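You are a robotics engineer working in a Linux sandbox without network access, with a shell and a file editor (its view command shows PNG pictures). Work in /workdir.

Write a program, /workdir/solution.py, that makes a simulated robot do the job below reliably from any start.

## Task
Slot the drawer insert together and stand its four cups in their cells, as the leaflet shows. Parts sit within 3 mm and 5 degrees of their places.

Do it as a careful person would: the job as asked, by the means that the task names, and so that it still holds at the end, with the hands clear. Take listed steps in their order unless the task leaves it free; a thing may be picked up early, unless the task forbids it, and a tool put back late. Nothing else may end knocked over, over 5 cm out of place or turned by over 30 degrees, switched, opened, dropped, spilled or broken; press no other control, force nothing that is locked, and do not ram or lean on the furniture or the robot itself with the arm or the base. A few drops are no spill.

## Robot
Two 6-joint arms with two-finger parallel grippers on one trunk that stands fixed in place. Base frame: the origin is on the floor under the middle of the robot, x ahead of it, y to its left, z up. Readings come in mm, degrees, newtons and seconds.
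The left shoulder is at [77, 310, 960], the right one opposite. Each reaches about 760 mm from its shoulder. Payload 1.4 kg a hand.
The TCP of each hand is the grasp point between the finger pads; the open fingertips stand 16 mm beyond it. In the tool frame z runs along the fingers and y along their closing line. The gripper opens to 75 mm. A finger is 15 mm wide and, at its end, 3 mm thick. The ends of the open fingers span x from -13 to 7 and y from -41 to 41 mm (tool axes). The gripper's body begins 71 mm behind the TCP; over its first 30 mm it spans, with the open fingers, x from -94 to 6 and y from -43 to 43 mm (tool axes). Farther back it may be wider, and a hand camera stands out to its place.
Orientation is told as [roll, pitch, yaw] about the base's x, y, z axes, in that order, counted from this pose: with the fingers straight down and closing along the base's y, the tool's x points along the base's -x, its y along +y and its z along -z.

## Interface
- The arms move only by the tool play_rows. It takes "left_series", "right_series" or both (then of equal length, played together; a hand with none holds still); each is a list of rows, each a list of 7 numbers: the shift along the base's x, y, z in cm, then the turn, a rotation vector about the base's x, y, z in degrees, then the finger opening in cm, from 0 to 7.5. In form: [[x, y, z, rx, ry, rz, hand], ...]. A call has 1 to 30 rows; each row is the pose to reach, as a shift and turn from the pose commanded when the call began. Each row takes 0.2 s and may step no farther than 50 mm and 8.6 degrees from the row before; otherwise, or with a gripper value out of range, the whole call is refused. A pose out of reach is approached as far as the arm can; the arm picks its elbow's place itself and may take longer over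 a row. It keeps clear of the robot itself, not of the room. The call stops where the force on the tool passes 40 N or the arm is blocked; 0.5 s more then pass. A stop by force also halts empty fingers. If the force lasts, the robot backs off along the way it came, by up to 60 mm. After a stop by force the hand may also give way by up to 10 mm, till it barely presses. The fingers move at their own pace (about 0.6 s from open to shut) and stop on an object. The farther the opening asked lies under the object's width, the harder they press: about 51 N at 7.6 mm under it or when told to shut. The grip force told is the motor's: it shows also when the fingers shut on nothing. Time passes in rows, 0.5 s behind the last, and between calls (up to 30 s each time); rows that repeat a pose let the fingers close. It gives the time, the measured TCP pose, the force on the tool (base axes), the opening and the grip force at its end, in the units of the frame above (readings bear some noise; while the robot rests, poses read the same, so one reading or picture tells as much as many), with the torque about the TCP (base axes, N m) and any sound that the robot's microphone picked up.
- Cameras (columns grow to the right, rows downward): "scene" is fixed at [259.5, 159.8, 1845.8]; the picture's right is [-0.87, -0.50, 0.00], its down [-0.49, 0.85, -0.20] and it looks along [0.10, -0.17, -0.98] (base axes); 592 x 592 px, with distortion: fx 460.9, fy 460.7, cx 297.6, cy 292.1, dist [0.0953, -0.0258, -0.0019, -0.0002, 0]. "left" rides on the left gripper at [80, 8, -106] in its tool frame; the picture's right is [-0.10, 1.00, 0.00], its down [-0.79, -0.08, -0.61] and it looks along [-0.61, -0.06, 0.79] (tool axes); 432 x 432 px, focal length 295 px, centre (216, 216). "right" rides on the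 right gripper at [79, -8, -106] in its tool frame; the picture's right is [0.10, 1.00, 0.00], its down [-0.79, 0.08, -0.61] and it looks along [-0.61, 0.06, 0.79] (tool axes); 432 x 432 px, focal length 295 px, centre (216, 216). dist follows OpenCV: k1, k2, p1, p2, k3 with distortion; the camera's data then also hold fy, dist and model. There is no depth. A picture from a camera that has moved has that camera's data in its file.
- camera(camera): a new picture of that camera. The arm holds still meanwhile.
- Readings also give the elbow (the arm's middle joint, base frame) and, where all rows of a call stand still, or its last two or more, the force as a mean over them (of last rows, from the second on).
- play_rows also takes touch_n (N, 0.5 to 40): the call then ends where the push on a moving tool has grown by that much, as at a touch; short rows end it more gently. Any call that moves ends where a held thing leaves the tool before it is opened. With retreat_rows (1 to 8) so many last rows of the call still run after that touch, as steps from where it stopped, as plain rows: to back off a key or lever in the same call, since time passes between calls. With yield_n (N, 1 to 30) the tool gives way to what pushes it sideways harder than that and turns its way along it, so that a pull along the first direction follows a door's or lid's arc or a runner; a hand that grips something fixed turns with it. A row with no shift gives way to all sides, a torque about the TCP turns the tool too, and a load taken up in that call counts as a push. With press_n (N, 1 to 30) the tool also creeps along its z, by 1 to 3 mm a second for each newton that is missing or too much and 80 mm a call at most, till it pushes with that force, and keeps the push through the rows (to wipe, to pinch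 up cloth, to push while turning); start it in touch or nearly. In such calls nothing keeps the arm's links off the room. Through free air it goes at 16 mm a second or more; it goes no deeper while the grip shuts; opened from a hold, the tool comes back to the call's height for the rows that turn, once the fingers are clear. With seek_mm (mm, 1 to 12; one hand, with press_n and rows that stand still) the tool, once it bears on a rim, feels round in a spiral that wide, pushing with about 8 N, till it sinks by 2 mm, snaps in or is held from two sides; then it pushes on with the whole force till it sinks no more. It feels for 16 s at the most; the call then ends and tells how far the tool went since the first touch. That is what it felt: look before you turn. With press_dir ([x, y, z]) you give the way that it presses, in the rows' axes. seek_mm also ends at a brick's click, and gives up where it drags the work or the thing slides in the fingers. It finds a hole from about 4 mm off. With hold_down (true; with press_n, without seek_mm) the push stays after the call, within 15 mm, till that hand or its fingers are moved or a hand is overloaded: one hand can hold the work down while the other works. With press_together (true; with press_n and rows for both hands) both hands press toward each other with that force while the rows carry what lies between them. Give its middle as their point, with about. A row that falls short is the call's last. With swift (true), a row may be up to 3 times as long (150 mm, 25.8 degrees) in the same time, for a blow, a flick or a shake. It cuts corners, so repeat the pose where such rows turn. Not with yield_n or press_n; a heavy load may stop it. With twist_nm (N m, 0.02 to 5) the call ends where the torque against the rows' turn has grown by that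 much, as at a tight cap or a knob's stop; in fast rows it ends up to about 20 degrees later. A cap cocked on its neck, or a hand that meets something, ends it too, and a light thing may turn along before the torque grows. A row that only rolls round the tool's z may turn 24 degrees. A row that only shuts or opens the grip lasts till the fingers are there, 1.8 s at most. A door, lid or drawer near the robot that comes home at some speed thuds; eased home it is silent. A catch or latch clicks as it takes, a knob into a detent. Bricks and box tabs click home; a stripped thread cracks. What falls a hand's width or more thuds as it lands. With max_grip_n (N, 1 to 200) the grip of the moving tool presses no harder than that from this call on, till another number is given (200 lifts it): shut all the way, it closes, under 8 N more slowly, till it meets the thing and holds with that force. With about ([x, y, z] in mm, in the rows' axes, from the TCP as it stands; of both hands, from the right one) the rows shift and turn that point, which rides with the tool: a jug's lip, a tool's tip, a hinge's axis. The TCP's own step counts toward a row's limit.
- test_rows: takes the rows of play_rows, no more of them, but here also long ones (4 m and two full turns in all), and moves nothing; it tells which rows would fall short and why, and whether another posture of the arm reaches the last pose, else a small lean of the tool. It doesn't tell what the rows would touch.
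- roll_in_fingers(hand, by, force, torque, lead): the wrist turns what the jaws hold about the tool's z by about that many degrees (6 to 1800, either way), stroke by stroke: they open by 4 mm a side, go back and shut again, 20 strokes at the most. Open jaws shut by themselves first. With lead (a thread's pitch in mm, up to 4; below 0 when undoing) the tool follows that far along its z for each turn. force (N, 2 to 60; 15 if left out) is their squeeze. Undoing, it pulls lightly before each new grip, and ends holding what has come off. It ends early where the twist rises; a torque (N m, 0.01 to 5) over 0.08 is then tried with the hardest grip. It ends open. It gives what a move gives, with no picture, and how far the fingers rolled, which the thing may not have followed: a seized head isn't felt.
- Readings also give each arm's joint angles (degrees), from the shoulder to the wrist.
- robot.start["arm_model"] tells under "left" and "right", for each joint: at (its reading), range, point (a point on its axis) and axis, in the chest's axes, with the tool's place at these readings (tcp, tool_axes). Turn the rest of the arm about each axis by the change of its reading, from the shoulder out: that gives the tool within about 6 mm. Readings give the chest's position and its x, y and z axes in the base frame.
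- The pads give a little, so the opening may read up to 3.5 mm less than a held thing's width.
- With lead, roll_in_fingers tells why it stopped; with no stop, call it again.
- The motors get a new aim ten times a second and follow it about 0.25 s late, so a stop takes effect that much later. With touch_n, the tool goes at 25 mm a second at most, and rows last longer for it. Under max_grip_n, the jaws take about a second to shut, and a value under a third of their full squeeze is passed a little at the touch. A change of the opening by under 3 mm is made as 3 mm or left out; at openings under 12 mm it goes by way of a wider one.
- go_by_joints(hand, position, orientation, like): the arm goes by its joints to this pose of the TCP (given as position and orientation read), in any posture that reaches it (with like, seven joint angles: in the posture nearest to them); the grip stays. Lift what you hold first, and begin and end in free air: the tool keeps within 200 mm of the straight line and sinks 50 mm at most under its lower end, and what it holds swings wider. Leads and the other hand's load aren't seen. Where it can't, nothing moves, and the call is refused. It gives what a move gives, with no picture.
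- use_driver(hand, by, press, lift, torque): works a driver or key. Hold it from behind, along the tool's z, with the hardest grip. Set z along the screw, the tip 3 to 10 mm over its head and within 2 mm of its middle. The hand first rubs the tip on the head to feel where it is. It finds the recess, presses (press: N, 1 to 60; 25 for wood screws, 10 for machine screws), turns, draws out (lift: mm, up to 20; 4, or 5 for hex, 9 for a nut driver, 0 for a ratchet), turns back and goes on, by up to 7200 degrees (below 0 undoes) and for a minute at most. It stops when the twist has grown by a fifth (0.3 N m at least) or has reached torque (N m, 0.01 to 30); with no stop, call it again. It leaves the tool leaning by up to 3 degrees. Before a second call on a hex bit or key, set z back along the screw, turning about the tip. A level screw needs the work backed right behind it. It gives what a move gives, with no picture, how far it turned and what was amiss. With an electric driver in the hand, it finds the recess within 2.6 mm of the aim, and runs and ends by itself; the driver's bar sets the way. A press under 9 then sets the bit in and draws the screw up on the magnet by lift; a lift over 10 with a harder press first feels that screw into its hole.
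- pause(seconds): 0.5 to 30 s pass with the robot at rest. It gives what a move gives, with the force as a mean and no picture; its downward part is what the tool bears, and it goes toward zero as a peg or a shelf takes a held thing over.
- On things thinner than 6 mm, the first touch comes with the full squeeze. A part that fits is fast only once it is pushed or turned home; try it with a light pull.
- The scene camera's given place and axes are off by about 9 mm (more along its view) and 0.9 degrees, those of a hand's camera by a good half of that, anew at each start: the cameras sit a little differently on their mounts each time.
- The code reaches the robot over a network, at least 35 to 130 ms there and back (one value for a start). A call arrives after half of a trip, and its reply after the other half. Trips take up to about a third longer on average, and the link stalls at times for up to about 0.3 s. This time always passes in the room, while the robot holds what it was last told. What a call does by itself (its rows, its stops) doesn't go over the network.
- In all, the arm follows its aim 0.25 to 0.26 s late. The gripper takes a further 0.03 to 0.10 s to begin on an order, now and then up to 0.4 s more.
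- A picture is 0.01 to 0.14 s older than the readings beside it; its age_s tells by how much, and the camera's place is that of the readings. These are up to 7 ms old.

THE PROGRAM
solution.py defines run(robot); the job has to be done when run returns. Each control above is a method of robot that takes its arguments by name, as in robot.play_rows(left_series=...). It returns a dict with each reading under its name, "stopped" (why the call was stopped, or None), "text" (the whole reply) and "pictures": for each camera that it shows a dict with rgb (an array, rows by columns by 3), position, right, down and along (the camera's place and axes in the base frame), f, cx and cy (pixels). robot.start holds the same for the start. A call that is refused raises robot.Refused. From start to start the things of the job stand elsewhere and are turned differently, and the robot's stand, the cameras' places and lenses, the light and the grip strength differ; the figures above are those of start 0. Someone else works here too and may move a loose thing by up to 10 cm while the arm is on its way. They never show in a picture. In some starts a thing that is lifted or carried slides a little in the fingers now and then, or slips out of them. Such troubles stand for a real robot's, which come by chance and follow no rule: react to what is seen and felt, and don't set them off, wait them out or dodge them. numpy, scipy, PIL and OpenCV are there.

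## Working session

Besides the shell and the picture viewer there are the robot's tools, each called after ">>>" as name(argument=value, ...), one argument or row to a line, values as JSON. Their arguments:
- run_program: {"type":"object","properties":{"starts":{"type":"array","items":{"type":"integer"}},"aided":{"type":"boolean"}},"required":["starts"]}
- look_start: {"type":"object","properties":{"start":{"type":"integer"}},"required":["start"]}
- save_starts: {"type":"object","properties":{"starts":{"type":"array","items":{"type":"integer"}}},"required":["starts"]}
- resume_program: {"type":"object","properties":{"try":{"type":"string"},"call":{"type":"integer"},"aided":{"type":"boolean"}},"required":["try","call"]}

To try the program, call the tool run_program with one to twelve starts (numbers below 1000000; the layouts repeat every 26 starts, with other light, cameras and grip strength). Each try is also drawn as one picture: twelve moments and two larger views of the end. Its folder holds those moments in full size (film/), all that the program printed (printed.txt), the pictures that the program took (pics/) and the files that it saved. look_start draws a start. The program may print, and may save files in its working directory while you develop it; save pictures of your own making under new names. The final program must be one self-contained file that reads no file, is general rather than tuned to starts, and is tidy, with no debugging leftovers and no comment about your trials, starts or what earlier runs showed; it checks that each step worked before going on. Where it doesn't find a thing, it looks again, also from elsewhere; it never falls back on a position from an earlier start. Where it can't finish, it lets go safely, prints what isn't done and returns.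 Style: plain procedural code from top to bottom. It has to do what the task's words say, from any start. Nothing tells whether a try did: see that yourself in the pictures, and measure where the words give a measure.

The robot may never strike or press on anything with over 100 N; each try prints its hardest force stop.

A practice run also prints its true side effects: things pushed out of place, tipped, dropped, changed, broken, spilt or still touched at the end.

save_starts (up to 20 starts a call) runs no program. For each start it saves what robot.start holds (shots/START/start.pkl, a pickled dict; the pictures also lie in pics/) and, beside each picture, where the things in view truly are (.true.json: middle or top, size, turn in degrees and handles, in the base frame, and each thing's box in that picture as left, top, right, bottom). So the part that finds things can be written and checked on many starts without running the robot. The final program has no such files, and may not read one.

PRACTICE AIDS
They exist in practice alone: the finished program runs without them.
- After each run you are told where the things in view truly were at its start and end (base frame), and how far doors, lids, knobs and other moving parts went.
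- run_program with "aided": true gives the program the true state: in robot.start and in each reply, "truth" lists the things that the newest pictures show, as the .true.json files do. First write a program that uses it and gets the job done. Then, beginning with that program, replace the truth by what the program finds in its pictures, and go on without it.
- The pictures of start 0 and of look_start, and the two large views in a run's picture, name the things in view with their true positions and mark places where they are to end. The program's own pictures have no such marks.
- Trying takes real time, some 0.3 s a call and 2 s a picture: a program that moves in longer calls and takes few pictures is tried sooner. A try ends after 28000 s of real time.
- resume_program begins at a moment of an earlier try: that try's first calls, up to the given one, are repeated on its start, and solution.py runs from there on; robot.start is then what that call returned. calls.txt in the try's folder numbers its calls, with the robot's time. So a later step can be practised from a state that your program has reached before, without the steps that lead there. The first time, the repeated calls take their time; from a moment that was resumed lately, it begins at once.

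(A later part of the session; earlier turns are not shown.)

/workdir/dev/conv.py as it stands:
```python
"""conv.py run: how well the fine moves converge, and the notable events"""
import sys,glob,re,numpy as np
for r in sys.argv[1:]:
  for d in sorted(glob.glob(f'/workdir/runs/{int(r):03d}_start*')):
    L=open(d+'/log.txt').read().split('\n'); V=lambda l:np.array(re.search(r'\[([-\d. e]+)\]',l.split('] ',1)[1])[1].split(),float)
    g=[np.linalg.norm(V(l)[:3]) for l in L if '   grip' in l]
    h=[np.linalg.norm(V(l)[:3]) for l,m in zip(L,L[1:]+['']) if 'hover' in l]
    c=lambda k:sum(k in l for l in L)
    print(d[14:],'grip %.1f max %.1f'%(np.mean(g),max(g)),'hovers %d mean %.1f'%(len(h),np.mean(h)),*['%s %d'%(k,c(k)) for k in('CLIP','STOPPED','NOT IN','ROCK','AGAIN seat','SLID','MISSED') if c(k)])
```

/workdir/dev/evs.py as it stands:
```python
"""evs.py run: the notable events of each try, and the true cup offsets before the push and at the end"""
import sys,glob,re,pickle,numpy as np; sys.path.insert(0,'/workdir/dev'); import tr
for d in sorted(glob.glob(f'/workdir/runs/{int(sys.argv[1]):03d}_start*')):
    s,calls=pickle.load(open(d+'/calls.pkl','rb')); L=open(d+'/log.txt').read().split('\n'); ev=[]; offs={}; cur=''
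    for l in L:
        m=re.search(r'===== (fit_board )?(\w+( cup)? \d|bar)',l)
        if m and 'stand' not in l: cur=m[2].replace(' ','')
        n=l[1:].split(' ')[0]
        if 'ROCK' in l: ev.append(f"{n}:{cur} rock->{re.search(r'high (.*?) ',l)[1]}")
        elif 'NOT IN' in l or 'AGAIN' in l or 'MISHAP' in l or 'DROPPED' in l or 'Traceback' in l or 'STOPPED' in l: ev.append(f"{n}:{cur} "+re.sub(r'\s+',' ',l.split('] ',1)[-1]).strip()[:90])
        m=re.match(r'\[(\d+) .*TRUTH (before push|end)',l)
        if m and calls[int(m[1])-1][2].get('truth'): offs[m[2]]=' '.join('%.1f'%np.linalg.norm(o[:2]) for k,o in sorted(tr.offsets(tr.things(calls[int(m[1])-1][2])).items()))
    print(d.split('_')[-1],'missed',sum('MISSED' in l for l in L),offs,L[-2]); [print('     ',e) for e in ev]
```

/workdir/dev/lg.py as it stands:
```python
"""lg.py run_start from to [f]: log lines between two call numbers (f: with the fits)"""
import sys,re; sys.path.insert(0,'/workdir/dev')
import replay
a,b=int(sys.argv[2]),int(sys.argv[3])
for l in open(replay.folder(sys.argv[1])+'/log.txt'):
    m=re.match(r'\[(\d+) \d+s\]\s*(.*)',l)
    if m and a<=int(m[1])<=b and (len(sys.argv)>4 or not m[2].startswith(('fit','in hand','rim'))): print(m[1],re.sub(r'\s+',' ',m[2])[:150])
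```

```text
truly, at the end (base frame, mm): insert frame middle [485.0, 59.0, 768.0], turned -90.0 degrees; short divider middle [500.0, 59.0, 771.0], turned -90.0 degrees; short divider middle [563.0, 59.0, 771.0], turned -90.0 degrees; long divider middle [485.0, 119.0, 771.0], turned 0.0 degrees; long divider middle [485.0, 59.0, 771.0], turned 0.0 degrees; long divider middle [485.0, -2.0, 771.0], turned 0.0 degrees; walnut rest bar middle [415.0, 59.0, 789.0], turned 90.0 degrees; teal insert cup middle [532.0, -31.0, 779.0], turned -1.0 degrees; white insert cup middle [594.0, 29.0, 779.0], turned 90.0 degrees; white insert cup middle [533.0, 90.0, 779.0], turned 0.0 degrees; teal insert cup middle [595.0, 149.0, 779.0], turned 180.0 degrees; brown mailer left front ear middle [397.0, -428.0, 741.0], turned to -0.0 degrees (shut 90.0, open 0.0); brown mailer front wall middle [396.0, -550.0, 741.0], turned to 0.0 degrees (shut 90.0, open 0.0); brown mailer left outer wall middle [490.0, -419.0, 741.0], turned to 0.0 degrees (shut 90.0, open 0.0); brown mailer left wall top middle [490.0, -383.0, 741.0], turned to 0.0 degrees (shut 90.0, open 0.0); brown mailer left inner wall middle [490.0, -348.0, 741.0], turned to 0.0 degrees (shut 90.0, open 0.0)
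truly, parts that move: brown mailer left front ear turns from 90 (shut) to 0 (open) degrees: -0 at the start, -0 to -0 on the way, -0 at the end; brown mailer front wall turns from 90 (shut) to 0 (open) degrees: 0 at the start, 0 to 0 on the way, 0 at the end; brown mailer left outer wall turns from 90 (shut) to 0 (open) degrees: 0 at the start, 0 to 0 on the way, 0 at the end; brown mailer left wall top turns from 90 (shut) to 0 (open) degrees: 0 at the start, 0 to 0 on the way, 0 at the end; brown mailer left inner wall turns from 90 (shut) to 0 (open) degrees: 0 at the start, 0 to 0 on the way, 0 at the end; brown mailer left back ear turns from 90 (shut) to 0 (open) degrees: 0 at the start, 0 to 0 on the way, 0 at the end; brown mailer left lid wing turns from 90 (shut) to 0 (open) degrees: 0 at the start, 0 to 0 on the way, 0 at the end
All dividers, the bar and the cups are in their places.

start 1020: the program ran to its end; ended at 970 s after 617 calls; force stops 0; side effects: none; picture: runs/036_start1020/film.png
truly, at the start (base frame, mm): insert frame middle [487.0, 22.0, 768.0], turned -91.0 degrees; short divider middle [525.0, 279.0, 765.0], turned 0.0 degrees; short divider middle [525.0, 211.0, 765.0], turned 0.0 degrees; long divider middle [525.0, 313.0, 765.0], turned 0.0 degrees; long divider middle [525.0, 245.0, 765.0], turned 0.0 degrees; long divider middle [525.0, 177.0, 765.0], turned 0.0 degrees; walnut rest bar middle [525.0, -160.0, 757.0], turned 0.0 degrees; teal insert cup middle [618.0, -288.0, 773.0], turned -14.0 degrees; white insert cup middle [385.0, -282.0, 773.0], turned 46.0 degrees; white insert cup middle [725.0, -274.0, 773.0], turned 121.0 degrees; teal insert cup middle [491.0, -262.0, 773.0], turned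 -96.0 degrees; brown mailer left front ear middle [397.0, -478.0, 741.0], turned to -0.0 degrees (shut 90.0, open 0.0); brown mailer front wall middle [396.0, -600.0, 741.0], turned to 0.0 degrees (shut 90.0, open 0.0); brown mailer left outer wall middle [490.0, -469.0, 741.0], turned to 0.0 degrees (shut 90.0, open 0.0); brown mailer left wall top middle [490.0, -433.0, 741.0], turned to 0.0 degrees (shut 90.0, open 0.0); brown mailer left inner wall middle [490.0, -398.0, 741.0], turned to 0.0 degrees (shut 90.0, open 0.0)
truly, at the end (base frame, mm): insert frame middle [464.0, 11.0, 768.0], turned -90.0 degrees; short divider middle [479.0, 11.0, 771.0], turned -90.0 degrees; short divider middle [542.0, 11.0, 771.0], turned -90.0 degrees; long divider middle [464.0, 72.0, 771.0], turned 0.0 degrees; long divider middle [464.0, 11.0, 771.0], turned 0.0 degrees; long divider middle [464.0, -49.0, 771.0], turned 0.0 degrees; walnut rest bar middle [394.0, 11.0, 789.0], turned 90.0 degrees; teal insert cup middle [509.0, -80.0, 779.0], turned 1.0 degrees; white insert cup middle [573.0, -20.0, 779.0], turned 0.0 degrees; white insert cup middle [511.0, 41.0, 779.0], turned 90.0 degrees; teal insert cup middle [573.0, 102.0, 779.0], turned 0.0 degrees; brown mailer left front ear middle [397.0, -478.0, 741.0], turned to -0.0 degrees (shut 90.0, open 0.0); brown mailer front wall middle [396.0, -600.0, 741.0], turned to 0.0 degrees (shut 90.0, open 0.0); brown mailer left wall top middle [490.0, -433.0, 741.0], turned to 0.0 degrees (shut 90.0, open 0.0); brown mailer left outer wall middle [490.0, -469.0, 741.0], turned to 0.0 degrees (shut 90.0, open 0.0); brown mailer left inner wall middle [490.0, -398.0, 741.0], turned to 0.0 degrees (shut 90.0, open 0.0)
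truly, parts that move: brown mailer left front ear turns from 90 (shut) to 0 (open) degrees: -0 at the start, -0 to -0 on the way, -0 at the end; brown mailer front wall turns from 90 (shut) to 0 (open) degrees: 0 at the start, 0 to 0 on the way, 0 at the end; brown mailer left outer wall turns from 90 (shut) to 0 (open) degrees: 0 at the start, 0 to 0 on the way, 0 at the end; brown mailer left wall top turns from 90 (shut) to 0 (open) degrees: 0 at the start, 0 to 0 on the way, 0 at the end; brown mailer left inner wall turns from 90 (shut) to 0 (open) degrees: 0 at the start, 0 to 0 on the way, 0 at the end; brown mailer left back ear turns from 90 (shut) to 0 (open) degrees: 0 at the start, 0 to 0 on the way, 0 at the end; brown mailer left lid wing turns from 90 (shut) to 0 (open) degrees: 0 at the start, 0 to 0 on the way, 0 at the end
All dividers, the bar and the cups are in their places.

start 1021: the program ran to its end; ended at 1008 s after 621 calls; force stops 0; side effects: none; picture: runs/036_start1021/film.png
truly, at the start (base frame, mm): insert frame middle [537.0, 116.0, 768.0], turned -87.0 degrees; short divider middle [525.0, 379.0, 765.0], turned 0.0 degrees; short divider middle [525.0, 311.0, 765.0], turned 0.0 degrees; long divider middle [525.0, 413.0, 765.0], turned 0.0 degrees; long divider middle [525.0, 345.0, 765.0], turned 0.0 degrees; long divider middle [525.0, 277.0, 765.0], turned 0.0 degrees; walnut rest bar middle [525.0, -60.0, 757.0], turned 0.0 degrees; teal insert cup middle [607.0, -146.0, 773.0], turned 89.0 degrees; white insert cup middle [436.0, -113.0, 773.0], turned -169.0 degrees; white insert cup middle [774.0, -145.0, 773.0], turned -102.0 degrees; teal insert cup middle [370.0, -259.0, 773.0], turned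 176.0 degrees; brown mailer left front ear middle [397.0, -378.0, 741.0], turned to -0.0 degrees (shut 90.0, open 0.0); brown mailer front wall middle [396.0, -500.0, 741.0], turned to 0.0 degrees (shut 90.0, open 0.0); brown mailer left outer wall middle [490.0, -369.0, 741.0], turned to 0.0 degrees (shut 90.0, open 0.0); brown mailer middle [490.0, -500.0, 741.0], turned -90.0 degrees; brown mailer right front ear middle [397.0, -623.0, 741.0], turned to -0.0 degrees (shut 90.0, open 0.0)
truly, at the end (base frame, mm): insert frame middle [515.0, 108.0, 768.0], turned -90.0 degrees; short divider middle [529.0, 108.0, 771.0], turned -90.0 degrees; short divider middle [592.0, 108.0, 771.0], turned -90.0 degrees; long divider middle [515.0, 168.0, 771.0], turned 0.0 degrees; long divider middle [514.0, 108.0, 771.0], turned 0.0 degrees; long divider middle [514.0, 47.0, 771.0], turned 0.0 degrees; walnut rest bar middle [445.0, 108.0, 789.0], turned 90.0 degrees; teal insert cup middle [559.0, 17.0, 779.0], turned 90.0 degrees; white insert cup middle [623.0, 77.0, 779.0], turned -90.0 degrees; white insert cup middle [561.0, 138.0, 779.0], turned 0.0 degrees; teal insert cup middle [625.0, 198.0, 779.0], turned -90.0 degrees; brown mailer front wall middle [396.0, -500.0, 741.0], turned to 0.0 degrees (shut 90.0, open 0.0); brown mailer left front ear middle [397.0, -378.0, 741.0], turned to -0.0 degrees (shut 90.0, open 0.0); brown mailer right front ear middle [397.0, -623.0, 741.0], turned to -0.0 degrees (shut 90.0, open 0.0); brown mailer middle [490.0, -500.0, 741.0], turned -90.0 degrees; brown mailer left outer wall middle [490.0, -369.0, 741.0], turned to 0.0 degrees (shut 90.0, open 0.0)
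truly, parts that move: brown mailer left front ear turns from 90 (shut) to 0 (open) degrees: -0 at the start, -0 to -0 on the way, -0 at the end; brown mailer front wall turns from 90 (shut) to 0 (open) degrees: 0 at the start, 0 to 0 on the way, 0 at the end; brown mailer left outer wall turns from 90 (shut) to 0 (open) degrees: 0 at the start, 0 to 0 on the way, 0 at the end; brown mailer right front ear turns from 90 (shut) to 0 (open) degrees: -0 at the start, -0 to -0 on the way, -0 at the end; brown mailer left inner wall turns from 90 (shut) to 0 (open) degrees: 0 at the start, 0 to 0 on the way, 0 at the end; brown mailer left wall top turns from 90 (shut) to 0 (open) degrees: 0 at the start, 0 to 0 on the way, 0 at the end; brown mailer left back ear turns from 90 (shut) to 0 (open) degrees: 0 at the start, 0 to 0 on the way, 0 at the end; brown mailer left lid wing turns from 90 (shut) to 0 (open) degrees: 0 at the start, 0 to 0 on the way, 0 at the end
All dividers, the bar and the cups are in their places.

start 1022: the program ran to its end; ended at 863 s after 569 calls; force stops 0; side effects: none; picture: runs/036_start1022/film.png
truly, at the start (base frame, mm): insert frame middle [510.0, 4.0, 768.0], turned -89.0 degrees; short divider middle [525.0, 279.0, 765.0], turned 0.0 degrees; short divider middle [525.0, 211.0, 765.0], turned 0.0 degrees; long divider middle [525.0, 313.0, 765.0], turned 0.0 degrees; long divider middle [525.0, 245.0, 765.0], turned 0.0 degrees; long divider middle [525.0, 177.0, 765.0], turned 0.0 degrees; walnut rest bar middle [525.0, -160.0, 757.0], turned 0.0 degrees; teal insert cup middle [782.0, -263.0, 773.0], turned 73.0 degrees; white insert cup middle [388.0, -226.0, 773.0], turned 58.0 degrees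; white insert cup middle [614.0, -325.0, 773.0], turned 93.0 degrees; teal insert cup middle [507.0, -224.0, 773.0], turned -108.0 degrees; brown mailer left front ear middle [397.0, -478.0, 741.0], turned to -0.0 degrees (shut 90.0, open 0.0); brown mailer front wall middle [396.0, -600.0, 741.0], turned to 0.0 degrees (shut 90.0, open 0.0); brown mailer left outer wall middle [490.0, -469.0, 741.0], turned to 0.0 degrees (shut 90.0, open 0.0); brown mailer left wall top middle [490.0, -433.0, 741.0], turned to 0.0 degrees (shut 90.0, open 0.0); brown mailer left inner wall middle [490.0, -398.0, 741.0], turned to 0.0 degrees (shut 90.0, open 0.0)
truly, at the end (base frame, mm): insert frame middle [485.0, 5.0, 768.0], turned -90.0 degrees; short divider middle [501.0, 5.0, 771.0], turned -90.0 degrees; short divider middle [564.0, 4.0, 771.0], turned -90.0 degrees; long divider middle [486.0, 65.0, 771.0], turned 0.0 degrees; long divider middle [486.0, 5.0, 771.0], turned 0.0 degrees; long divider middle [485.0, -56.0, 771.0], turned 0.0 degrees; walnut rest bar middle [416.0, 6.0, 789.0], turned 90.0 degrees; teal insert cup middle [530.0, -87.0, 779.0], turned 89.0 degrees; white insert cup middle [594.0, -27.0, 779.0], turned 90.0 degrees; white insert cup middle [532.0, 36.0, 779.0], turned 90.0 degrees; teal insert cup middle [596.0, 95.0, 779.0], turned -91.0 degrees; brown mailer left front ear middle [397.0, -478.0, 741.0], turned to -0.0 degrees (shut 90.0, open 0.0); brown mailer front wall middle [396.0, -600.0, 741.0], turned to 0.0 degrees (shut 90.0, open 0.0); brown mailer left wall top middle [490.0, -433.0, 741.0], turned to 0.0 degrees (shut 90.0, open 0.0); brown mailer left outer wall middle [490.0, -469.0, 741.0], turned to 0.0 degrees (shut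 90.0, open 0.0); brown mailer left inner wall middle [490.0, -398.0, 741.0], turned to 0.0 degrees (shut 90.0, open 0.0)
truly, parts that move: brown mailer left front ear turns from 90 (shut) to 0 (open) degrees: -0 at the start, -0 to -0 on the way, -0 at the end; brown mailer front wall turns from 90 (shut) to 0 (open) degrees: 0 at the start, 0 to 0 on the way, 0 at the end; brown mailer left outer wall turns from 90 (shut) to 0 (open) degrees: 0 at the start, 0 to 0 on the way, 0 at the end; brown mailer left wall top turns from 90 (shut) to 0 (open) degrees: 0 at the start, 0 to 0 on the way, 0 at the end; brown mailer left inner wall turns from 90 (shut) to 0 (open) degrees: 0 at the start, 0 to 0 on the way, 0 at the end; brown mailer left back ear turns from 90 (shut) to 0 (open) degrees: 0 at the start, 0 to 0 on the way, 0 at the end; brown mailer left lid wing turns from 90 (shut) to 0 (open) degrees: 0 at the start, 0 to 0 on the way, 0 at the end; brown mailer tuck flap turns from 90 (shut) to 0 (open) degrees: -0 at the start, -0 to -0 on the way, -0 at the end
All dividers, the bar and the cups are in their places.

start 1023: the program ran to its end; ended at 850 s after 575 calls; force stops 0; side effects: none; picture: runs/036_start1023/film.png
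truly, at the start (base frame, mm): insert frame middle [496.0, -30.0, 768.0], turned -90.0 degrees; short divider middle [525.0, 229.0, 765.0], turned 0.0 degrees; short divider middle [525.0, 161.0, 765.0], turned 0.0 degrees; long divider middle [525.0, 263.0, 765.0], turned 0.0 degrees; long divider middle [525.0, 195.0, 765.0], turned 0.0 degrees; long divider middle [525.0, 127.0, 765.0], turned 0.0 degrees; walnut rest bar middle [525.0, -210.0, 757.0], turned 0.0 degrees; teal insert cup middle [602.0, -332.0, 773.0], turned -158.0 degrees; white insert cup middle [486.0, -362.0, 773.0], turned -164.0 degrees; white insert cup middle [377.0, -403.0, 773.0], turned 124.0 degrees; teal insert cup middle [471.0, -266.0, 773.0], turned -49.0 degrees; brown mailer left front ear middle [397.0, -528.0, 741.0], turned to -0.0 degrees (shut 90.0, open 0.0); brown mailer front wall middle [396.0, -650.0, 741.0], turned to 0.0 degrees (shut 90.0, open 0.0); brown mailer left wall top middle [490.0, -483.0, 741.0], turned to 0.0 degrees (shut 90.0, open 0.0); brown mailer left outer wall middle [490.0, -519.0, 741.0], turned to 0.0 degrees (shut 90.0, open 0.0); brown mailer left inner wall middle [490.0, -448.0, 741.0], turned to 0.0 degrees (shut 90.0, open 0.0)
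truly, at the end (base frame, mm): insert frame middle [474.0, -40.0, 768.0], turned -90.0 degrees; short divider middle [489.0, -40.0, 771.0], turned -90.0 degrees; short divider middle [552.0, -39.0, 771.0], turned -90.0 degrees; long divider middle [473.0, 21.0, 771.0], turned 0.0 degrees; long divider middle [473.0, -40.0, 771.0], turned 0.0 degrees; long divider middle [474.0, -100.0, 771.0], turned 0.0 degrees; walnut rest bar middle [404.0, -40.0, 789.0], turned 90.0 degrees; teal insert cup middle [521.0, -130.0, 779.0], turned 180.0 degrees; white insert cup middle [520.0, -9.0, 779.0], turned -180.0 degrees; white insert cup middle [584.0, -70.0, 779.0], turned -180.0 degrees; teal insert cup middle [582.0, 52.0, 779.0], turned -89.0 degrees; brown mailer left front ear middle [397.0, -528.0, 741.0], turned to -0.0 degrees (shut 90.0, open 0.0); brown mailer left inner wall middle [490.0, -448.0, 741.0], turned to 0.0 degrees (shut 90.0, open 0.0); brown mailer left wall top middle [490.0, -483.0, 741.0], turned to 0.0 degrees (shut 90.0, open 0.0); brown mailer left outer wall middle [490.0, -519.0, 741.0], turned to 0.0 degrees (shut 90.0, open 0.0); brown mailer front wall middle [396.0, -650.0, 741.0], turned to 0.0 degrees (shut 90.0, open 0.0)
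truly, parts that move: brown mailer left front ear turns from 90 (shut) to 0 (open) degrees: -0 at the start, -0 to -0 on the way, -0 at the end; brown mailer front wall turns from 90 (shut) to 0 (open) degrees: 0 at the start, 0 to 0 on the way, 0 at the end; brown mailer left wall top turns from 90 (shut) to 0 (open) degrees: 0 at the start, 0 to 0 on the way, 0 at the end; brown mailer left outer wall turns from 90 (shut) to 0 (open) degrees: 0 at the start, 0 to 0 on the way, 0 at the end; brown mailer left inner wall turns from 90 (shut) to 0 (open) degrees: 0 at the start, 0 to 0 on the way, 0 at the end; brown mailer left back ear turns from 90 (shut) to 0 (open) degrees: 0 at the start, 0 to 0 on the way, 0 at the end; brown mailer left lid wing turns from 90 (shut) to 0 (open) degrees: 0 at the start, 0 to 0 on the way, 0 at the end
All dividers, the bar and the cups are in their places.

start 1024: the program ran to its end; ended at 935 s after 568 calls; force stops 0; side effects: none; picture: runs/036_start1024/film.png
truly, at the start (base frame, mm): insert frame middle [526.0, 17.0, 768.0], turned -94.0 degrees; short divider middle [525.0, 279.0, 765.0], turned 0.0 degrees; short divider middle [525.0, 211.0, 765.0], turned 0.0 degrees; long divider middle [525.0, 313.0, 765.0], turned 0.0 degrees; long divider middle [525.0, 245.0, 765.0], turned 0.0 degrees; long divider middle [525.0, 177.0, 765.0], turned 0.0 degrees; walnut rest bar middle [525.0, -160.0, 757.0], turned 0.0 degrees; teal insert cup middle [453.0, -218.0, 773.0], turned -94.0 degrees; white insert cup middle [408.0, -305.0, 773.0], turned -80.0 degrees; white insert cup middle [579.0, -231.0, 773.0], turned -148.0 degrees; teal insert cup middle [753.0, -285.0, 773.0], turned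 -2.0 degrees; brown mailer left inner wall middle [490.0, -398.0, 741.0], turned to 0.0 degrees (shut 90.0, open 0.0); brown mailer left wall top middle [490.0, -433.0, 741.0], turned to 0.0 degrees (shut 90.0, open 0.0); brown mailer left front ear middle [397.0, -478.0, 741.0], turned to -0.0 degrees (shut 90.0, open 0.0); brown mailer left outer wall middle [490.0, -469.0, 741.0], turned to 0.0 degrees (shut 90.0, open 0.0); brown mailer left back ear middle [583.0, -478.0, 741.0], turned to 0.0 degrees (shut 90.0, open 0.0)
truly, at the end (base frame, mm): insert frame middle [502.0, 4.0, 768.0], turned -91.0 degrees; short divider middle [517.0, 4.0, 771.0], turned -91.0 degrees; short divider middle [580.0, 2.0, 771.0], turned -91.0 degrees; long divider middle [504.0, 65.0, 771.0], turned -1.0 degrees; long divider middle [502.0, 4.0, 771.0], turned -1.0 degrees; long divider middle [500.0, -57.0, 771.0], turned -1.0 degrees; walnut rest bar middle [432.0, 6.0, 789.0], turned 89.0 degrees; teal insert cup middle [615.0, 92.0, 779.0], turned -91.0 degrees; white insert cup middle [611.0, -29.0, 779.0], turned -91.0 degrees; white insert cup middle [549.0, 33.0, 779.0], turned 179.0 degrees; teal insert cup middle [546.0, -87.0, 779.0], turned -1.0 degrees; brown mailer left front ear middle [397.0, -478.0, 741.0], turned to -0.0 degrees (shut 90.0, open 0.0); brown mailer front wall middle [396.0, -600.0, 741.0], turned to 0.0 degrees (shut 90.0, open 0.0); brown mailer left wall top middle [490.0, -433.0, 741.0], turned to 0.0 degrees (shut 90.0, open 0.0); brown mailer left outer wall middle [490.0, -469.0, 741.0], turned to 0.0 degrees (shut 90.0, open 0.0); brown mailer left inner wall middle [490.0, -398.0, 741.0], turned to 0.0 degrees (shut 90.0, open 0.0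)
truly, parts that move: brown mailer left inner wall turns from 90 (shut) to 0 (open) degrees: 0 at the start, 0 to 0 on the way, 0 at the end; brown mailer left wall top turns from 90 (shut) to 0 (open) degrees: 0 at the start, 0 to 0 on the way, 0 at the end; brown mailer left front ear turns from 90 (shut) to 0 (open) degrees: -0 at the start, -0 to -0 on the way, -0 at the end; brown mailer left outer wall turns from 90 (shut) to 0 (open) degrees: 0 at the start, 0 to 0 on the way, 0 at the end; brown mailer left back ear turns from 90 (shut) to 0 (open) degrees: 0 at the start, 0 to 0 on the way, 0 at the end; brown mailer front wall turns from 90 (shut) to 0 (open) degrees: 0 at the start, 0 to 0 on the way, 0 at the end; brown mailer left lid wing turns from 90 (shut) to 0 (open) degrees: 0 at the start, 0 to 0 on the way, 0 at the end
All dividers, the bar and the cups are in their places.
```

```bash
cd /workdir; python3 dev/evs.py 36; python3 dev/sl.py 36 all | tr '\n' ' ' | sed -E 's/start/\nstart/g; s/ +/ /g; s/[0-9]+ (short|long|bar)/\1/g; s/LIFTED//g' | cut -c1-300
```

```text
start1013 missed 1 {'before push': '2.0 0.6 0.5 1.0', 'end': '0.4 1.3 0.8 0.2'} cpu 125
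start1014 missed 1 {'before push': '1.1 0.4 0.8 1.4', 'end': '0.6 1.1 0.8 0.7'} cpu 113
      16:shift_frame4 MISHAP the frame has moved
start1015 missed 2 {'before push': '0.5 1.2 0.9 0.6', 'end': '1.7 1.6 0.5 0.5'} cpu 122
      473:tealcup2 MISHAP the teal cup 2 is not where it was
start1016 missed 0 {'before push': '1.5 0.8 1.0 2.5', 'end': '0.7 0.7 0.2 1.6'} cpu 108
start1017 missed 1 {'before push': '1.4 2.2 1.3 1.3', 'end': '0.3 2.1 1.9 1.2'} cpu 127
start1018 missed 1 {'before push': '0.5 0.5 1.0 1.2', 'end': '0.6 0.7 1.0 1.6'} cpu 123
      235:long3 STOPPED stopped in row 5 (left hand): the held thing left the tool; the commanded pose is 
      236:long3 MISHAP the long 3 slipped out of the left hand
      241:long3 DROPPED long 3 rack True [-0.07 -0.07 0.01 0.45 -0.02 0.03]
      459:tealcup2 MISHAP the teal cup 2 is not where it was
      553:tealcup2 AGAIN seat teal cup 2 [ 2.61 -1.84 0.1 ] [-0.07 0.05 -0.33] True
      556:tealcup2 AGAIN seat teal cup 2 [ 2.49 -1.77 0.11] [-0.09 0.09 -0.43] True
      556:tealcup2 AGAIN teal cup 2
start1019 missed 6 {'before push': '1.3 1.1 1.1 1.1', 'end': '0.8 0.6 1.8 1.0'} cpu 177
      179:long1 rock->-2.3
      336:bar rock->11.4
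      336:bar NOT IN
start1020 missed 1 {'before push': '0.9 1.3 0.3 1.2', 'end': '0.5 1.0 0.6 1.5'} cpu 119
      313:bar rock->7.9
      313:bar NOT IN
start1021 missed 4 {'before push': '1.1 1.1 0.2 1.4', 'end': '1.1 1.1 0.1 1.9'} cpu 145
start1022 missed 3 {'before push': '1.1 1.2 1.3 1.6', 'end': '0.9 1.7 1.1 2.1'} cpu 118
      359:tealcup1 MISHAP the teal cup 1 is not where it was
start1023 missed 1 {'before push': '0.3 1.3 0.8 0.9', 'end': '1.5 0.6 0.5 0.7'} cpu 126
start1024 missed 3 {'before push': '1.6 0.7 0.5 1.2', 'end': '1.8 0.6 0.3 1.0'} cpu 138

start1013 short 1 |  -2 0° short 2 |  -1 0° long 1 |  -1 0° long 2 |  -1 0° long 3 |  -3 0° bar |  -4 0° 
start1014 <16 MISHAP the frame has moved> short 1 |  -2 -0° short 2 |  -2 2° long 1 |  -2 0° long 2 |  -2 0° long 3 |  -3 1° bar |  -0 0° 
start1015 short 1 | SLID 17 4° stands[]  -2 0° short 2 | SLID 19 5° stands[([520.0, 329.0, 765.0], 0)]  -1 1° long 1 |  -1 0° long 2 |  -1 0° long 3 |  -1 0° bar |  -1 0° <473 MISHAP the teal cup 2 is not where it was> 
start1016 short 1 |  -2 0° short 2 |  -1 0° long 1 |  -3 -0° long 2 |  -1 0° long 3 |  -2 1° bar |  -3 0° 
start1017 short 1 |  -1 0° short 2 |  -1 0° long 1 |  -1 0° long 2 |  0 1° long 3 |  -2 0° bar |  -2 0° 
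start1018 short 1 |  -2 -0° short 2 |  -1 0° long 1 |  -1 0° long 2 |  -1 0° long 3 | slipped long 3 | lies[] <241 DROPPED long 3 rack True [-0.07 -0.07 0.01 0.45 -0.02 0.03]>  -2 0° bar |  -0 0° <459 MISHAP the teal cup 2 is not where it was> <553 AGAIN seat teal cup 2 [ 2.61 -1.84 0.1 ] [-0.07 0.0
start1019 short 1 |  -0 0° short 2 |  -3 -0° long 1 |  -1 -0° long 2 |  -1 0° long 3 |  -1 1° bar |  -1 0° <336 NOT IN> 
start1020 short 1 |  -2 0° short 2 |  -1 1° long 1 |  -1 1° long 2 |  -1 1° long 3 |  -2 1° bar |  -2 0° <313 NOT IN> 
start1021 short 1 |  -0 -0° short 2 |  -1 1° long 1 |  -1 -0° long 2 |  -0 1° long 3 |  3 4° bar |  1 -0° 
start1022 short 1 |  -1 0° short 2 |  -1 0° long 1 |  -0 0° long 2 |  -2 0° long 3 |  -4 0° bar |  -0 0° <359 MISHAP the teal cup 1 is not where it was> 
start1023 short 1 |  7 7° short 2 |  -2 1° long 1 |  -0 0° long 2 |  -1 0° long 3 |  -2 1° bar |  1 0° 
start1024 short 1 |  0 0° short 2 |  -2 -0° long 1 |  -0 0° long 2 |  -3 -0° long 3 |  -3 0° bar |  -1 0° 
```

```bash
cd /workdir; python3 dev/lg.py 36_1019 312 350 | cut -c1-170; python3 dev/lg.py 36_1020 292 330 | cut -c1-170
```

```text
316 hover [ 0.8 1.42 -3.98 0.1 0.3 0.11] True
321 hover [-0.99 -0.16 -0.49 -0.1 0.11 -0.12] True
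324 step [ 0.65 -1.5 3.96 -0.53 -0.47 -0.01] high 4.9 F [-0.7 0.5 2.1]
327 step [-2.3 -0.47 1.06 -0.06 -0.1 0.01] high 1.3 F [-5.1 -5.8 -0.5]
330 step [-1.05 3.33 -0.41 0.05 0.47 0.41] high 0.5 F [ 5.8 4.7 -1.1]
333 step [ 1.25 3.29 9.51 0.64 -0.43 0.23] high 10.4 F [-1. 0.1 5.7]
336 ROCK [ 1.39 2.67 9.87 0.28 -0.72 -0.06] high 11.4 F [-2.7 -4.3 5.5]
336 NOT IN
338 view left -40 50 378.50
346 hover [ 1.28 0.88 -0.58 0.1 0.28 -0.07] True
349 hover [ 1.83 1.24 0.08 -0.12 -0.1 0.03] True
293 LIFTED ['bar'] -2.14 0.04 gap 5.10
294 TRUTH lifted bar
294 parks left -97.48
296 view left -35 50 378.50
304 hover [-1.39 -0.09 -1.21 -0.46 0.49 -0.28] True
307 hover [ 0.91 0.91 0.87 -0.35 -0.18 0.28] True
310 step [ 2.51 -0.79 6.1 -0.13 -1.01 0.1 ] high 8.2 F [-0.4 -0.9 4.7]
313 ROCK [ 2.24 -1.17 5.67 -0.3 -1.1 0.06] high 7.9 F [-2.7 -3.3 4. ]
313 NOT IN
315 view left -40 50 378.50
322 hover [ 0.35 -1.34 0.35 -0.16 -0.26 -0.28] True
326 hover [-0.41 0.99 -1.11 0.06 0.43 0.08] True
329 step [ 1.91 -0.37 2.11 -0.44 -0.25 0.08] high 2.6 F [-0.9 0.2 2.3]
```

```bash
cd /workdir; for d in runs/0*; do r=${d:5:3}; case $r in 024|034|035) continue;; esac; [ -f $d/log.txt ] && grep -H "slipped" $d/log.txt | sed -E 's/runs.//; s/.log.txt//' ; done | cut -c1-140; ls runs | cut -c1-3 | uniq -c | tr '\n' ' '; cat dev/inh.py
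```

```text
014_start60:[179 263s] MISHAP the long 2 slipped out of the left hand
014_start60:    raise Mishap(f"the {name} slipped out of the {hand} hand")
014_start60:<run_path>.Mishap: the long 2 slipped out of the left hand
014_start60:    if "slipped" in str(mishap): park(); snap("scene"); raise SystemError  #DEV
015_start119:[392 539s] MISHAP the teal cup 1 slipped out of the right hand
016_start147:[194 287s] MISHAP the long 2 slipped out of the left hand
017_start168:[43 77s] MISHAP the short 1 slipped out of the left hand
030_start1001:    raise Mishap(f"the {name} slipped out of the {hand} hand")
030_start1001:<run_path>.Mishap: the short 1 slipped out of the left hand
032_start1001:[185 283s] MISHAP the long 1 slipped out of the left hand
032_start1002:[176 270s] MISHAP the long 1 slipped out of the left hand
036_start1018:[236 345s] MISHAP the long 3 slipped out of the left hand
      1 002       1 004       1 005       1 006       1 007       1 008       6 009       2 010       3 011       1 012       8 013       5 014      12 015      12 016      12 017      12 018       4 019      12 020      12 021       1 022       1 023      12 024       1 025       1 026       1 027       1 028       3 029       1 030       1 031       3 032       4 033       5 034       4 035      12 036 import glob,re,numpy as np
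rows=[]
for f in sorted(glob.glob('runs/0*/log.txt')):
    name=None; first=True
    for l in open(f):
        if '=====' in l: name=l.split('=====')[1].strip(); first=True
        if 'in hand' in l and first:
            v=np.array(l.split('[')[-1].rstrip(']\n').split(),float); first=False
            if name.startswith('fit_board'): rows.append((f[5:-8],name[10:],v))
print(len(rows))
for f,n,v in rows:
    if abs(v[4])>3 or np.linalg.norm(v[:3])>6: print(f,n,v.round(1))
```

```bash
cd /workdir; python3 dev/inh.py | grep -v "^02[2-9]\|^03[0-5]"; python3 dev/conv.py 36 | tail -15; grep -c CLIP runs/036*/log.txt | tr '\n' ' '
```

```text
682
013_start63 bar [-19.2   1.  -25.1  -0.4  34.4   0.1]
013_start63 bar [-13.4   1.2 -25.3  -2.4  29.8   0.8]
013_start63 bar [-15.3   1.1 -22.3  -4.   31.4   1.3]
013_start63 bar [-13.7   1.  -26.   -3.7  35.1   1.4]
013_start63 bar [-18.8   0.6 -21.8  -3.   34.6   1.3]
014_start60 long 1 [ -4.4   0.6 -26.8   0.7   0.9   0. ]
014_start74 short 1 [-3.   0.3 -2.   0.5  6.1  0.2]
014_start74 long 1 [-2.6  0.2 -4.5  0.7  3.   0.1]
015_start107 short 1 [-3.9  0.3 -4.2  0.2  7.6  0. ]
015_start108 long 3 [-2.9  0.3 -5.2  0.4  3.8  0.2]
015_start110 short 1 [-2.2  0.1 -6.9 -0.1  1.5 -0. ]
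015_start121 short 1 [-4.6  0.2 -3.   0.4  7.4  0.1]
015_start122 bar [-1.7 -0.4 -6.1 -0.8  4.4  0.4]
015_start125 long 1 [ 3.   0.  -7.1 -0.6  0.3  0.1]
015_start125 long 1 [ 2.1  0.  -6.3 -0.9  0.3  0.1]
015_start125 bar [-7.7 -0.3  5.2 -0.6 -1.2 -0.2]
016_start130 short 2 [-2.   0.1 -4.5  0.3  3.3  0.2]
016_start130 long 1 [-4.6  0.1 -6.1  0.3  5.4  0.2]
016_start133 short 1 [-3.7  0.3 -4.8  0.2  7.6  0.1]
016_start133 long 1 [-1.4  0.2 -5.6  0.4  3.   0.1]
016_start137 long 2 [ -5.9   0.2 -20.4   0.5   4.5   0.2]
016_start139 short 1 [-2.7  0.  -1.6  0.3  3.8  0. ]
016_start140 long 2 [-3.2  0.1 -5.4  0.4  3.5  0. ]
016_start140 long 3 [-3.4  0.2 -5.3  0.2  4.1  0.1]
016_start147 short 1 [-5.1  0.2 -0.6  0.4  6.3  0.4]
016_start151 short 1 [-4.8  0.1 -3.7  0.1  7.4 -0. ]
017_start158 short 1 [-2.8  0.3 -7.7  0.2  5.2 -0.1]
017_start158 long 2 [-3.9  0.2 -7.8  0.6  4.6 -0.1]
017_start158 bar [ -3.4  -0.1 -12.4  -1.    7.4  -0.2]
017_start167 short 2 [-2.3  0.3 -5.3  0.6  4.2  0.2]
017_start177 short 1 [-1.7  0.3 -5.3  0.2  3.1  0. ]
017_start178 short 1 [-1.8  0.4 -6.5  0.1  3.3  0. ]
017_start178 bar [-3.6 -0.  -8.1 -1.1  6.6  0.2]
017_start181 long 3 [ 1.9 -0.2 -6.5  0.2 -4.  -0.6]
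018_start185 short 1 [-3.   0.4 -6.2  0.3  4.5  0.1]
018_start185 long 1 [-3.7  0.2 -9.2  0.7  5.2  0.1]
018_start185 long 2 [ -7.1   0.3 -22.    0.4   6.4   0.1]
018_start186 long 2 [ -5.6   0.5 -21.9   0.5   3.9   0.2]
018_start188 short 1 [ -5.    0.5 -21.2   0.4   6.8   0.4]
018_start188 long 1 [-3.6  0.2 -6.3  0.5  4.3  0. ]
019_start219 long 1 [-0.4  0.  -6.4  0.2  3.   0. ]
020_start235 short 1 [-1.8  0.2 -4.3  0.4  3.5 -0. ]
020_start235 long 3 [-2.3 -0.  -4.5  0.5  3.5 -0.1]
020_start244 short 1 [ 0.2  0.3 -3.6  0.3  3.3  0.1]
020_start244 long 2 [ -4.8   0.3 -18.    0.6   5.5   0. ]
020_start244 bar [-1.7 -0.  -4.  -0.9  3.6 -0.1]
020_start253 long 3 [-4.7  0.2 -8.5  0.2  6.3  0. ]
020_start254 long 2 [ -6.5   0.1 -19.4   0.4   6.6   0. ]
036_start1015 long 1 [-3.2  0.2 -5.7  0.4  2.7  0.1]
036_start1016 long 1 [-2.3  0.4 -5.2  0.5  3.7  0.2]
036_start1021 long 3 [-1.8  0.2 -4.2  0.3  3.6  0.1]
036_start1023 short 1 [ -5.4   0.1 -18.6   0.3   6.3  -0.1]
036_start1013 grip 1.2 max 3.0 hovers 23 mean 2.5 CLIP 5 MISSED 1
036_start1014 grip 1.2 max 2.7 hovers 22 mean 1.9 CLIP 3 MISSED 1
036_start1015 grip 0.9 max 1.5 hovers 23 mean 1.8 CLIP 1 SLID 2 MISSED 2
036_start1016 grip 1.2 max 2.5 hovers 25 mean 2.2 CLIP 8
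036_start1017 grip 1.0 max 1.5 hovers 24 mean 2.4 CLIP 5 MISSED 1
036_start1018 grip 0.9 max 1.4 hovers 21 mean 1.7 CLIP 3 STOPPED 1 AGAIN seat 2 MISSED 1
036_start1019 grip 1.2 max 1.7 hovers 26 mean 2.0 CLIP 4 NOT IN 1 ROCK 2 MISSED 6
036_start1020 grip 0.9 max 1.5 hovers 23 mean 2.0 CLIP 2 NOT IN 1 ROCK 1 MISSED 1
036_start1021 grip 1.2 max 2.4 hovers 26 mean 2.1 CLIP 4 MISSED 4
036_start1022 grip 1.0 max 1.3 hovers 22 mean 2.1 CLIP 2 MISSED 3
036_start1023 grip 1.0 max 1.5 hovers 21 mean 2.3 CLIP 3 MISSED 1
036_start1024 grip 0.9 max 1.6 hovers 20 mean 1.9 MISSED 3
runs/036_start1013/log.txt:5 runs/036_start1014/log.txt:3 runs/036_start1015/log.txt:1 runs/036_start1016/log.txt:8 runs/036_start1017/log.txt:5 runs/036_start1018/log.txt:3 runs/036_start1019/log.txt:4 runs/036_start1020/log.txt:2 runs/036_start1021/log.txt:4 runs/036_start1022/log.txt:2 runs/036_start1023/log.txt:3 runs/036_start1024/log.txt:0 
```

```bash
cd /workdir; python3 dev/lg.py 36_1023 30 75 f | cut -c1-170 | head -50; cat dev/tr.py | head -20
```

```text
31 fit left u1.4 rack:240/284 short1:74/89
33 fit left u0.8 rack:218/269 short1:71/89
39 grip short 1 [-0.6 -0.98 -0.49 0.08 -0.12 0.36] gap 5.10 52.90
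40 view right 70 65 370
42 fit right u2.4 rack:170/201 short1:63/80
42 LIFTED ['rack', 'short 1'] 7.03 6.67 gap 5.10
43 TRUTH lifted short 1
43 parks right -61.63
45 view right 35 50 341.00
47 fit right u1.2 frame:71/79 short1:64/78
48 fit left u1.5 frame:118/133 short1:12/16
52 fit right u1.3 frame:61/68 short1:63/85
53 fit left u1.3 frame:114/129 short1:12/16
53 in hand [ -5.35 0.12 -18.56 0.26 6.32 -0.09]
53 hover [-1.62 -2.5 -4.19 -0.37 0.48 -0.1 ] True
57 fit right u0.7 frame:53/59 short1:69/87
58 fit left u0.7 frame:113/130 short1:13/16
58 in hand [ -5.37 0.14 -18.66 0.27 6.33 -0.08]
58 hover [ 1.31 -1.02 -0.9 -0.02 -0.05 -0.23] True
60 fit right u0.8 frame:64/72 short1:56/77
61 fit left u1.6 frame:111/126 short1:13/16
61 in hand [ -5.88 0.16 -18.56 0.32 6.35 -0.11]
61 step [ 1.07 0.41 3.63 0.41 -0.2 -0.22] high 4.1 F [-1.8 0.4 2. ]
63 fit right u0.9 frame:71/79 short1:54/74
64 fit left u0.7 frame:108/126 short1:12/17
64 in hand [ -6.02 0.13 -18.58 0.31 6.38 -0.14]
64 step [-2.32 1.36 3.73 0.4 -0.11 -0.28] high 4.0 F [-11. 6.7 -1.2]
66 fit right u0.8 frame:86/97 short1:62/75
67 fit left u1.5 frame:108/124 short1:10/13
67 in hand [ -5.63 0.11 -17.95 0.36 6.31 -0.13]
67 step [-1.14 -0.36 -2.56 0.06 1.09 0. ] high -0.2 F [ 8.6 -3.5 -1. ]
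69 fit right u0.7 frame:87/96 short1:63/74
70 fit left u1.6 frame:112/125 short1:7/9
70 in hand [ -5.82 0.11 -17.87 0.42 6.33 -0.13]
70 step [ 0.98 0.4 3.83 0.25 0.38 -0.1 ] high 4.7 F [-0.2 -0.4 2. ]
72 fit right u0.6 frame:95/106 short1:62/73
73 fit left u1.0 frame:106/120 short1:4/5
73 in hand [ -5.52 0.11 -17.67 0.5 6.26 -0.13]
73 step [ 1.18 0.37 2.61 0.35 0.16 -0.11] high 3.0 F [-0.4 0.2 1.6]
75 fit right u0.3 frame:102/111 short1:51/69
"""tr.py run: true cup offsets (aided runs) at the TRUTH moments"""
import sys,glob,re,pickle,numpy as np
np.set_printoptions(precision=1,suppress=True,linewidth=200)
CELLS=np.array([(109.5,90.75),(109.5,-30.25),(46.5,30.25),(46.5,-90.75)])
def things(rep):
    t=rep.get('truth'); return t['things'] if isinstance(t,dict) else t
def frame_of(T):
    """frame pose from the frame and the boards"""
    f=[t for t in T if t['name']=='insert frame']
    if not f: return None
    f=f[0]; c=np.array(f['centre'][:2]); a=np.radians(f['yaw']+90)
    A=[[1/.29,0,0],[0,1/.29,0],[0,0,1/np.radians(.29)]]; b=[0,0,0]
    R=np.array([[np.cos(a),-np.sin(a)],[np.sin(a),np.cos(a)]])
    for t in T:
        if t['name'] in('short divider','long divider') and abs(t['centre'][2]-771)<2:
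            p=R.T@(t['centre'][:2]-c); dy=(t['yaw']-f['yaw']+45)%90-45
            A.append([0,0,1/np.radians(.35)]); b.append(np.radians(dy)/np.radians(.35))
            if t['name'][0]=='s':
                n=min((78,15),key=lambda v:abs(v-p[0])); A+= [[1/.4,0,0],[0,1/.6,n/.6]]; b+=[(p[0]-n)/.4,p[1]/.6]
            else:
```

```bash
cd /workdir; python3 dev/build.py final; python3 dev/lint.py; grep -n "note(\|truth(\|DEV\|trace_fit" solution.py; md5sum solution.py; cp solution.py dev/final_b.py; rm -rf dev/src_b; cp -r src dev/src_b; grep -v "#DEV$" src/f_find.py; sed -n 1,30p solution.py
```

```text
1837 lines
unused ['run']
twice [] longest line 124
dd149edb4405561cf0904d7781b2f615  solution.py
# ---------------------------------------------------------------- spotting things in a picture

def tones_at(view, points):
    """Logarithms of the picture's colours at a grid of points; hidden ones get the usual tone."""
    points = carry(inv(where(view["camera"])), points)
    pixels = project(view["picture"], points).astype(np.float32)
    hidden = cv2.remap(view["mask"].astype(np.uint8), pixels, None, cv2.INTER_NEAREST, borderValue=1) > 0
    tones = np.log(cv2.remap(view["rgb"], pixels, None, cv2.INTER_LINEAR) + 15)
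    hidden |= points[..., 2] < 20
    if not hidden.all():
        tones[hidden] = np.median(tones[~hidden], 0)
    return tones


def stencil(inner, outer, yaw, radius, cell):
    """A filter that takes the mean over some rectangles, less the mean over the rest of some larger ones."""
    grid = np.arange(-radius, radius + 0.01, cell / 2)
    points = np.stack(np.meshgrid(grid, grid, [0.0], indexing="ij"), -1).reshape(-1, 3) @ turn([0, 0, yaw])
    core, rest = (inside(np.array([[*r, -1, 1] for r in group], float), points) for group in (inner, outer))
    rest &= ~core
    weights = (core / core.sum() - rest / rest.sum()).reshape(len(grid), -1)
    return 4 * cv2.GaussianBlur(weights, (3, 3), 0)[::2, ::2].astype(np.float32)


def scan(view, heights, region, channel, patterns, yaws, number, apart):
    """The best places for patterns that all show at these heights over the table: score, x, y and yaw."""
    reach = max(np.hypot(max(map(abs, r[:2])), max(map(abs, r[2:]))) for _, outer in patterns for r in outer)
    cell = 1 if reach < 100 else 2
    radius = int(reach / cell + 1) * cell
    xs, ys = (np.arange(low - radius, high + radius, cell) for low, high in (region[:2], region[2:]))
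    planes = [np.stack(np.meshgrid(xs, ys, [TABLE_Z + z], indexing="ij"), -1)[:, :, 0] for z in heights]
    plan = np.mean([tones_at(view, plane) @ channel for plane in planes], 0).astype(np.float32)
    scores = np.array([np.min([cv2.matchTemplate(plan, stencil(*pattern, yaw, radius, cell), cv2.TM_CCORR)
                               for pattern in patterns], 0) for yaw in yaws])
    best, found = scores.max(0), []
    for _ in range(number):
        i, j = np.unravel_index(best.argmax(), best.shape)
        found.append((best[i, j], region[0] + cell * i, region[2] + cell * j, yaws[scores[:, i, j].argmax()]))
        cv2.circle(best, (int(j), int(i)), int(apart / cell), -9, -1)
    return found


def square(x, y):
    return [(-x, x, -y, y)]


def set_on_table(name, x, y, yaw, spread, turn_spread):
    put(name, None, pose([x, y, TABLE_Z], [0, 0, yaw]), [spread, spread, 0.1, 0.03, 0.03, turn_spread])


def try_places(view, name, places, spread, turn_spread, count):
    """Fit a thing at each of some places. Keep the best fit, or else count the thing as lost."""
    best = None
    for place in places:
        set_on_table(name, *place[-3:], spread, turn_spread)
        fit = match(view, [name])
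        if fit and fit["count"] >= count and fit["share"] >= 0.55 and (best is None or fit["score"] > best[1]["score"]):
            best = place, fit
    if best:
        set_on_table(name, *best[0][-3:], spread, turn_spread)
        accept(best[1])
    things[name]["known"] = best is not None


def spot_frame(view):
    pattern = square(FRAME_X, FRAME_Y), square(FRAME_X + 16, FRAME_Y + 16)
    found = scan(view, (0, FRAME_H), (340, 680, -280, 280), REDNESS, [pattern], np.arange(-30, 31, 3), 2, 30)
    try_places(view, "frame", found, 15, 3.5, 50)


def spot_rack(view):
    y = where("frame")[1, 3]
    tops = [(-size_of(name)[0], size_of(name)[0], RACK[name] - 3, RACK[name] + 3) for name in with_load("rack")[1:]]
    pattern = tops, square(150, 85)
    found = scan(view, [50], (400, 660, y + 140, y + 400), BRIGHTNESS, [pattern], np.arange(-10, 11, 2), 3, 22)
    try_places(view, "rack", found, 9, 3, 35)


def spot_holder(view):
    y = where("frame")[1, 3]
    blocks = [(x - 12, x + 12, -14, 14) for x in (-90, 90)], [(x - 22, x + 22, -20, 20) for x in (-90, 90)]
    found = scan(view, [12], (400, 660, y - 300, y - 100), BRIGHTNESS, [blocks], np.arange(-12, 13, 3), 3, 15)
    try_places(view, "holder", found, 8, 3, 25)


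def spot_cups(view):
    """Look for the cups whose places are not known, by the four bright sides of their rims."""
    y = where("frame")[1, 3]
    bands = [((22.8, 26.4), (17, 29)), ((-26.4, -22.8), (-29, -17))]
    sides = [([(*rim, -18, 18)], [(*band, -18, 18)]) for rim, band in bands]
    sides += [([(-18, 18, *rim)], [(-18, 18, *band)]) for rim, band in bands]
    for score, u, v, yaw in scan(view, [CUP_H], (330, 860, y - 520, y + 60), BRIGHTNESS, sides, np.arange(0, 90, 6), 8, 45):
        mouth = carry(pose([u, v, TABLE_Z], [0, 0, yaw]), corners([-12, 12, -12, 12, CUP_H - 8, CUP_H]))
        colour = "teal" if np.median(tones_at(view, mouth[None]) @ TEALNESS) > 0.2 else "white"
        missing = [name for name in CUPS if name.startswith(colour) and not known(name)]
        taken = [name for name in CUPS if known(name) and norm(where(name)[:2, 3] - [u, v]) < 45]
        if score > 0.11 and missing and not taken:
            try_places(view, missing[0], [(u, v, yaw)], 6, 5, 14)


def search(names, spot, hand, sights):
    """Look from one place after the other, at last with the scene camera, till the things are known.

    A sight is x, y, yaw, slant and distance.
    """
    for sight in [*sights, None]:
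        if all(known(name) for name in names):
            return
        if arms[OTHER[hand]]["holds"]:
            travel(OTHER[hand], rest_pose(OTHER[hand]))
        if sight:
            go_to_view(hand, [*sight[:2], TABLE_Z + 45], *sight[2:])
        else:
            park()
        view = snap(hand if sight else "scene")
        observe(view, ["frame"])
        spot(view)
    if not all(known(name) for name in names):
        raise Mishap("cannot find the " + " and the ".join(name for name in names if not known(name)))


def park():
    for hand in sorted(HANDS, key=lambda hand: where(hand)[0, 3]):
        travel(hand, rest_pose(hand))


def find_frame(hand):
    s = SIDE[hand]
    sights = [(490, 110 * s, -15 * s, 36, 480), (490, 0, -40 * s, 40, 480), (490, -60 * s, -30 * s, 45, 560)]
    search(["frame"], spot_frame, hand, sights)


def find_rack():
    y = where("frame")[1, 3] + 240
    search(["rack"], spot_rack, "left", [(510, y, -10, 35, 340), (510, y, -30, 30, 460), (510, y + 50, 15, 35, 460)])


def find_holder():
    y = where("frame")[1, 3] - 165
    search(["holder"], spot_holder, "right", [(510, y, 5, 35, 340), (510, y, 40, 35, 300), (510, y - 30, 0, 30, 460)])


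def find_cups():
    y = where("frame")[1, 3] - 280
    sights = [(450, y, 0, 24, 420), (670, y, 0, 40, 400), (690, y + 90, 25, 35, 330), (690, y - 90, -10, 35, 330),
              (430, y + 100, 25, 25, 330), (430, y - 100, -15, 25, 330), (560, y, 45, 35, 360)]
    search(CUPS, spot_cups, "right", sights)


def find_front():
    """Tell by the grooves for the short dividers whether the frame's FRONT is the near or the far side."""
    votes = 0
    for hand, yaw in (("left", -40), ("right", 40), ("left", -70), ("right", 70)):
        go_to_view(hand, carry(where("frame"), [-20, 0, 40]), yaw, 42, 380)
        view = snap(hand)
        if observe(view, ["frame"]):
            for facing in (1, -1):
                things["frame"]["shape"] = frame_shape(facing)
                fit = match(view, ["frame"])
                votes += facing * fit["score"] if fit else 0
        now["facing"] = 1 if votes >= 0 else -1
        things["frame"]["shape"] = frame_shape(now["facing"])
        if abs(votes) > 8:
            return
    things["frame"]["known"] = False
    raise Mishap("cannot tell the frame's front")


"""Slot the drawer insert together and stand its four cups in their cells.

One Kalman filter holds the true poses of both arms, the cameras and all parts. It is fed by
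fitting the parts' edges to the pictures. While one hand works, the other one watches.
Lengths are in mm, angles in degrees, poses are 4 x 4 matrices in the base frame.
"""
from itertools import product

import cv2
import numpy as np
from numpy.linalg import inv, norm
from scipy.ndimage import maximum_filter1d
from scipy.spatial.transform import Rotation

HANDS = ("left", "right")
SIDE = {"left": 1, "right": -1}
OTHER = {"left": "right", "right": "left"}


class Mishap(Exception):
    """A step went wrong and has to be begun again."""


# ---------------------------------------------------------------- geometry

def turn(vector):
    return cv2.Rodrigues(np.radians(np.asarray(vector, float)))[0]


def turn_vector(R):
```

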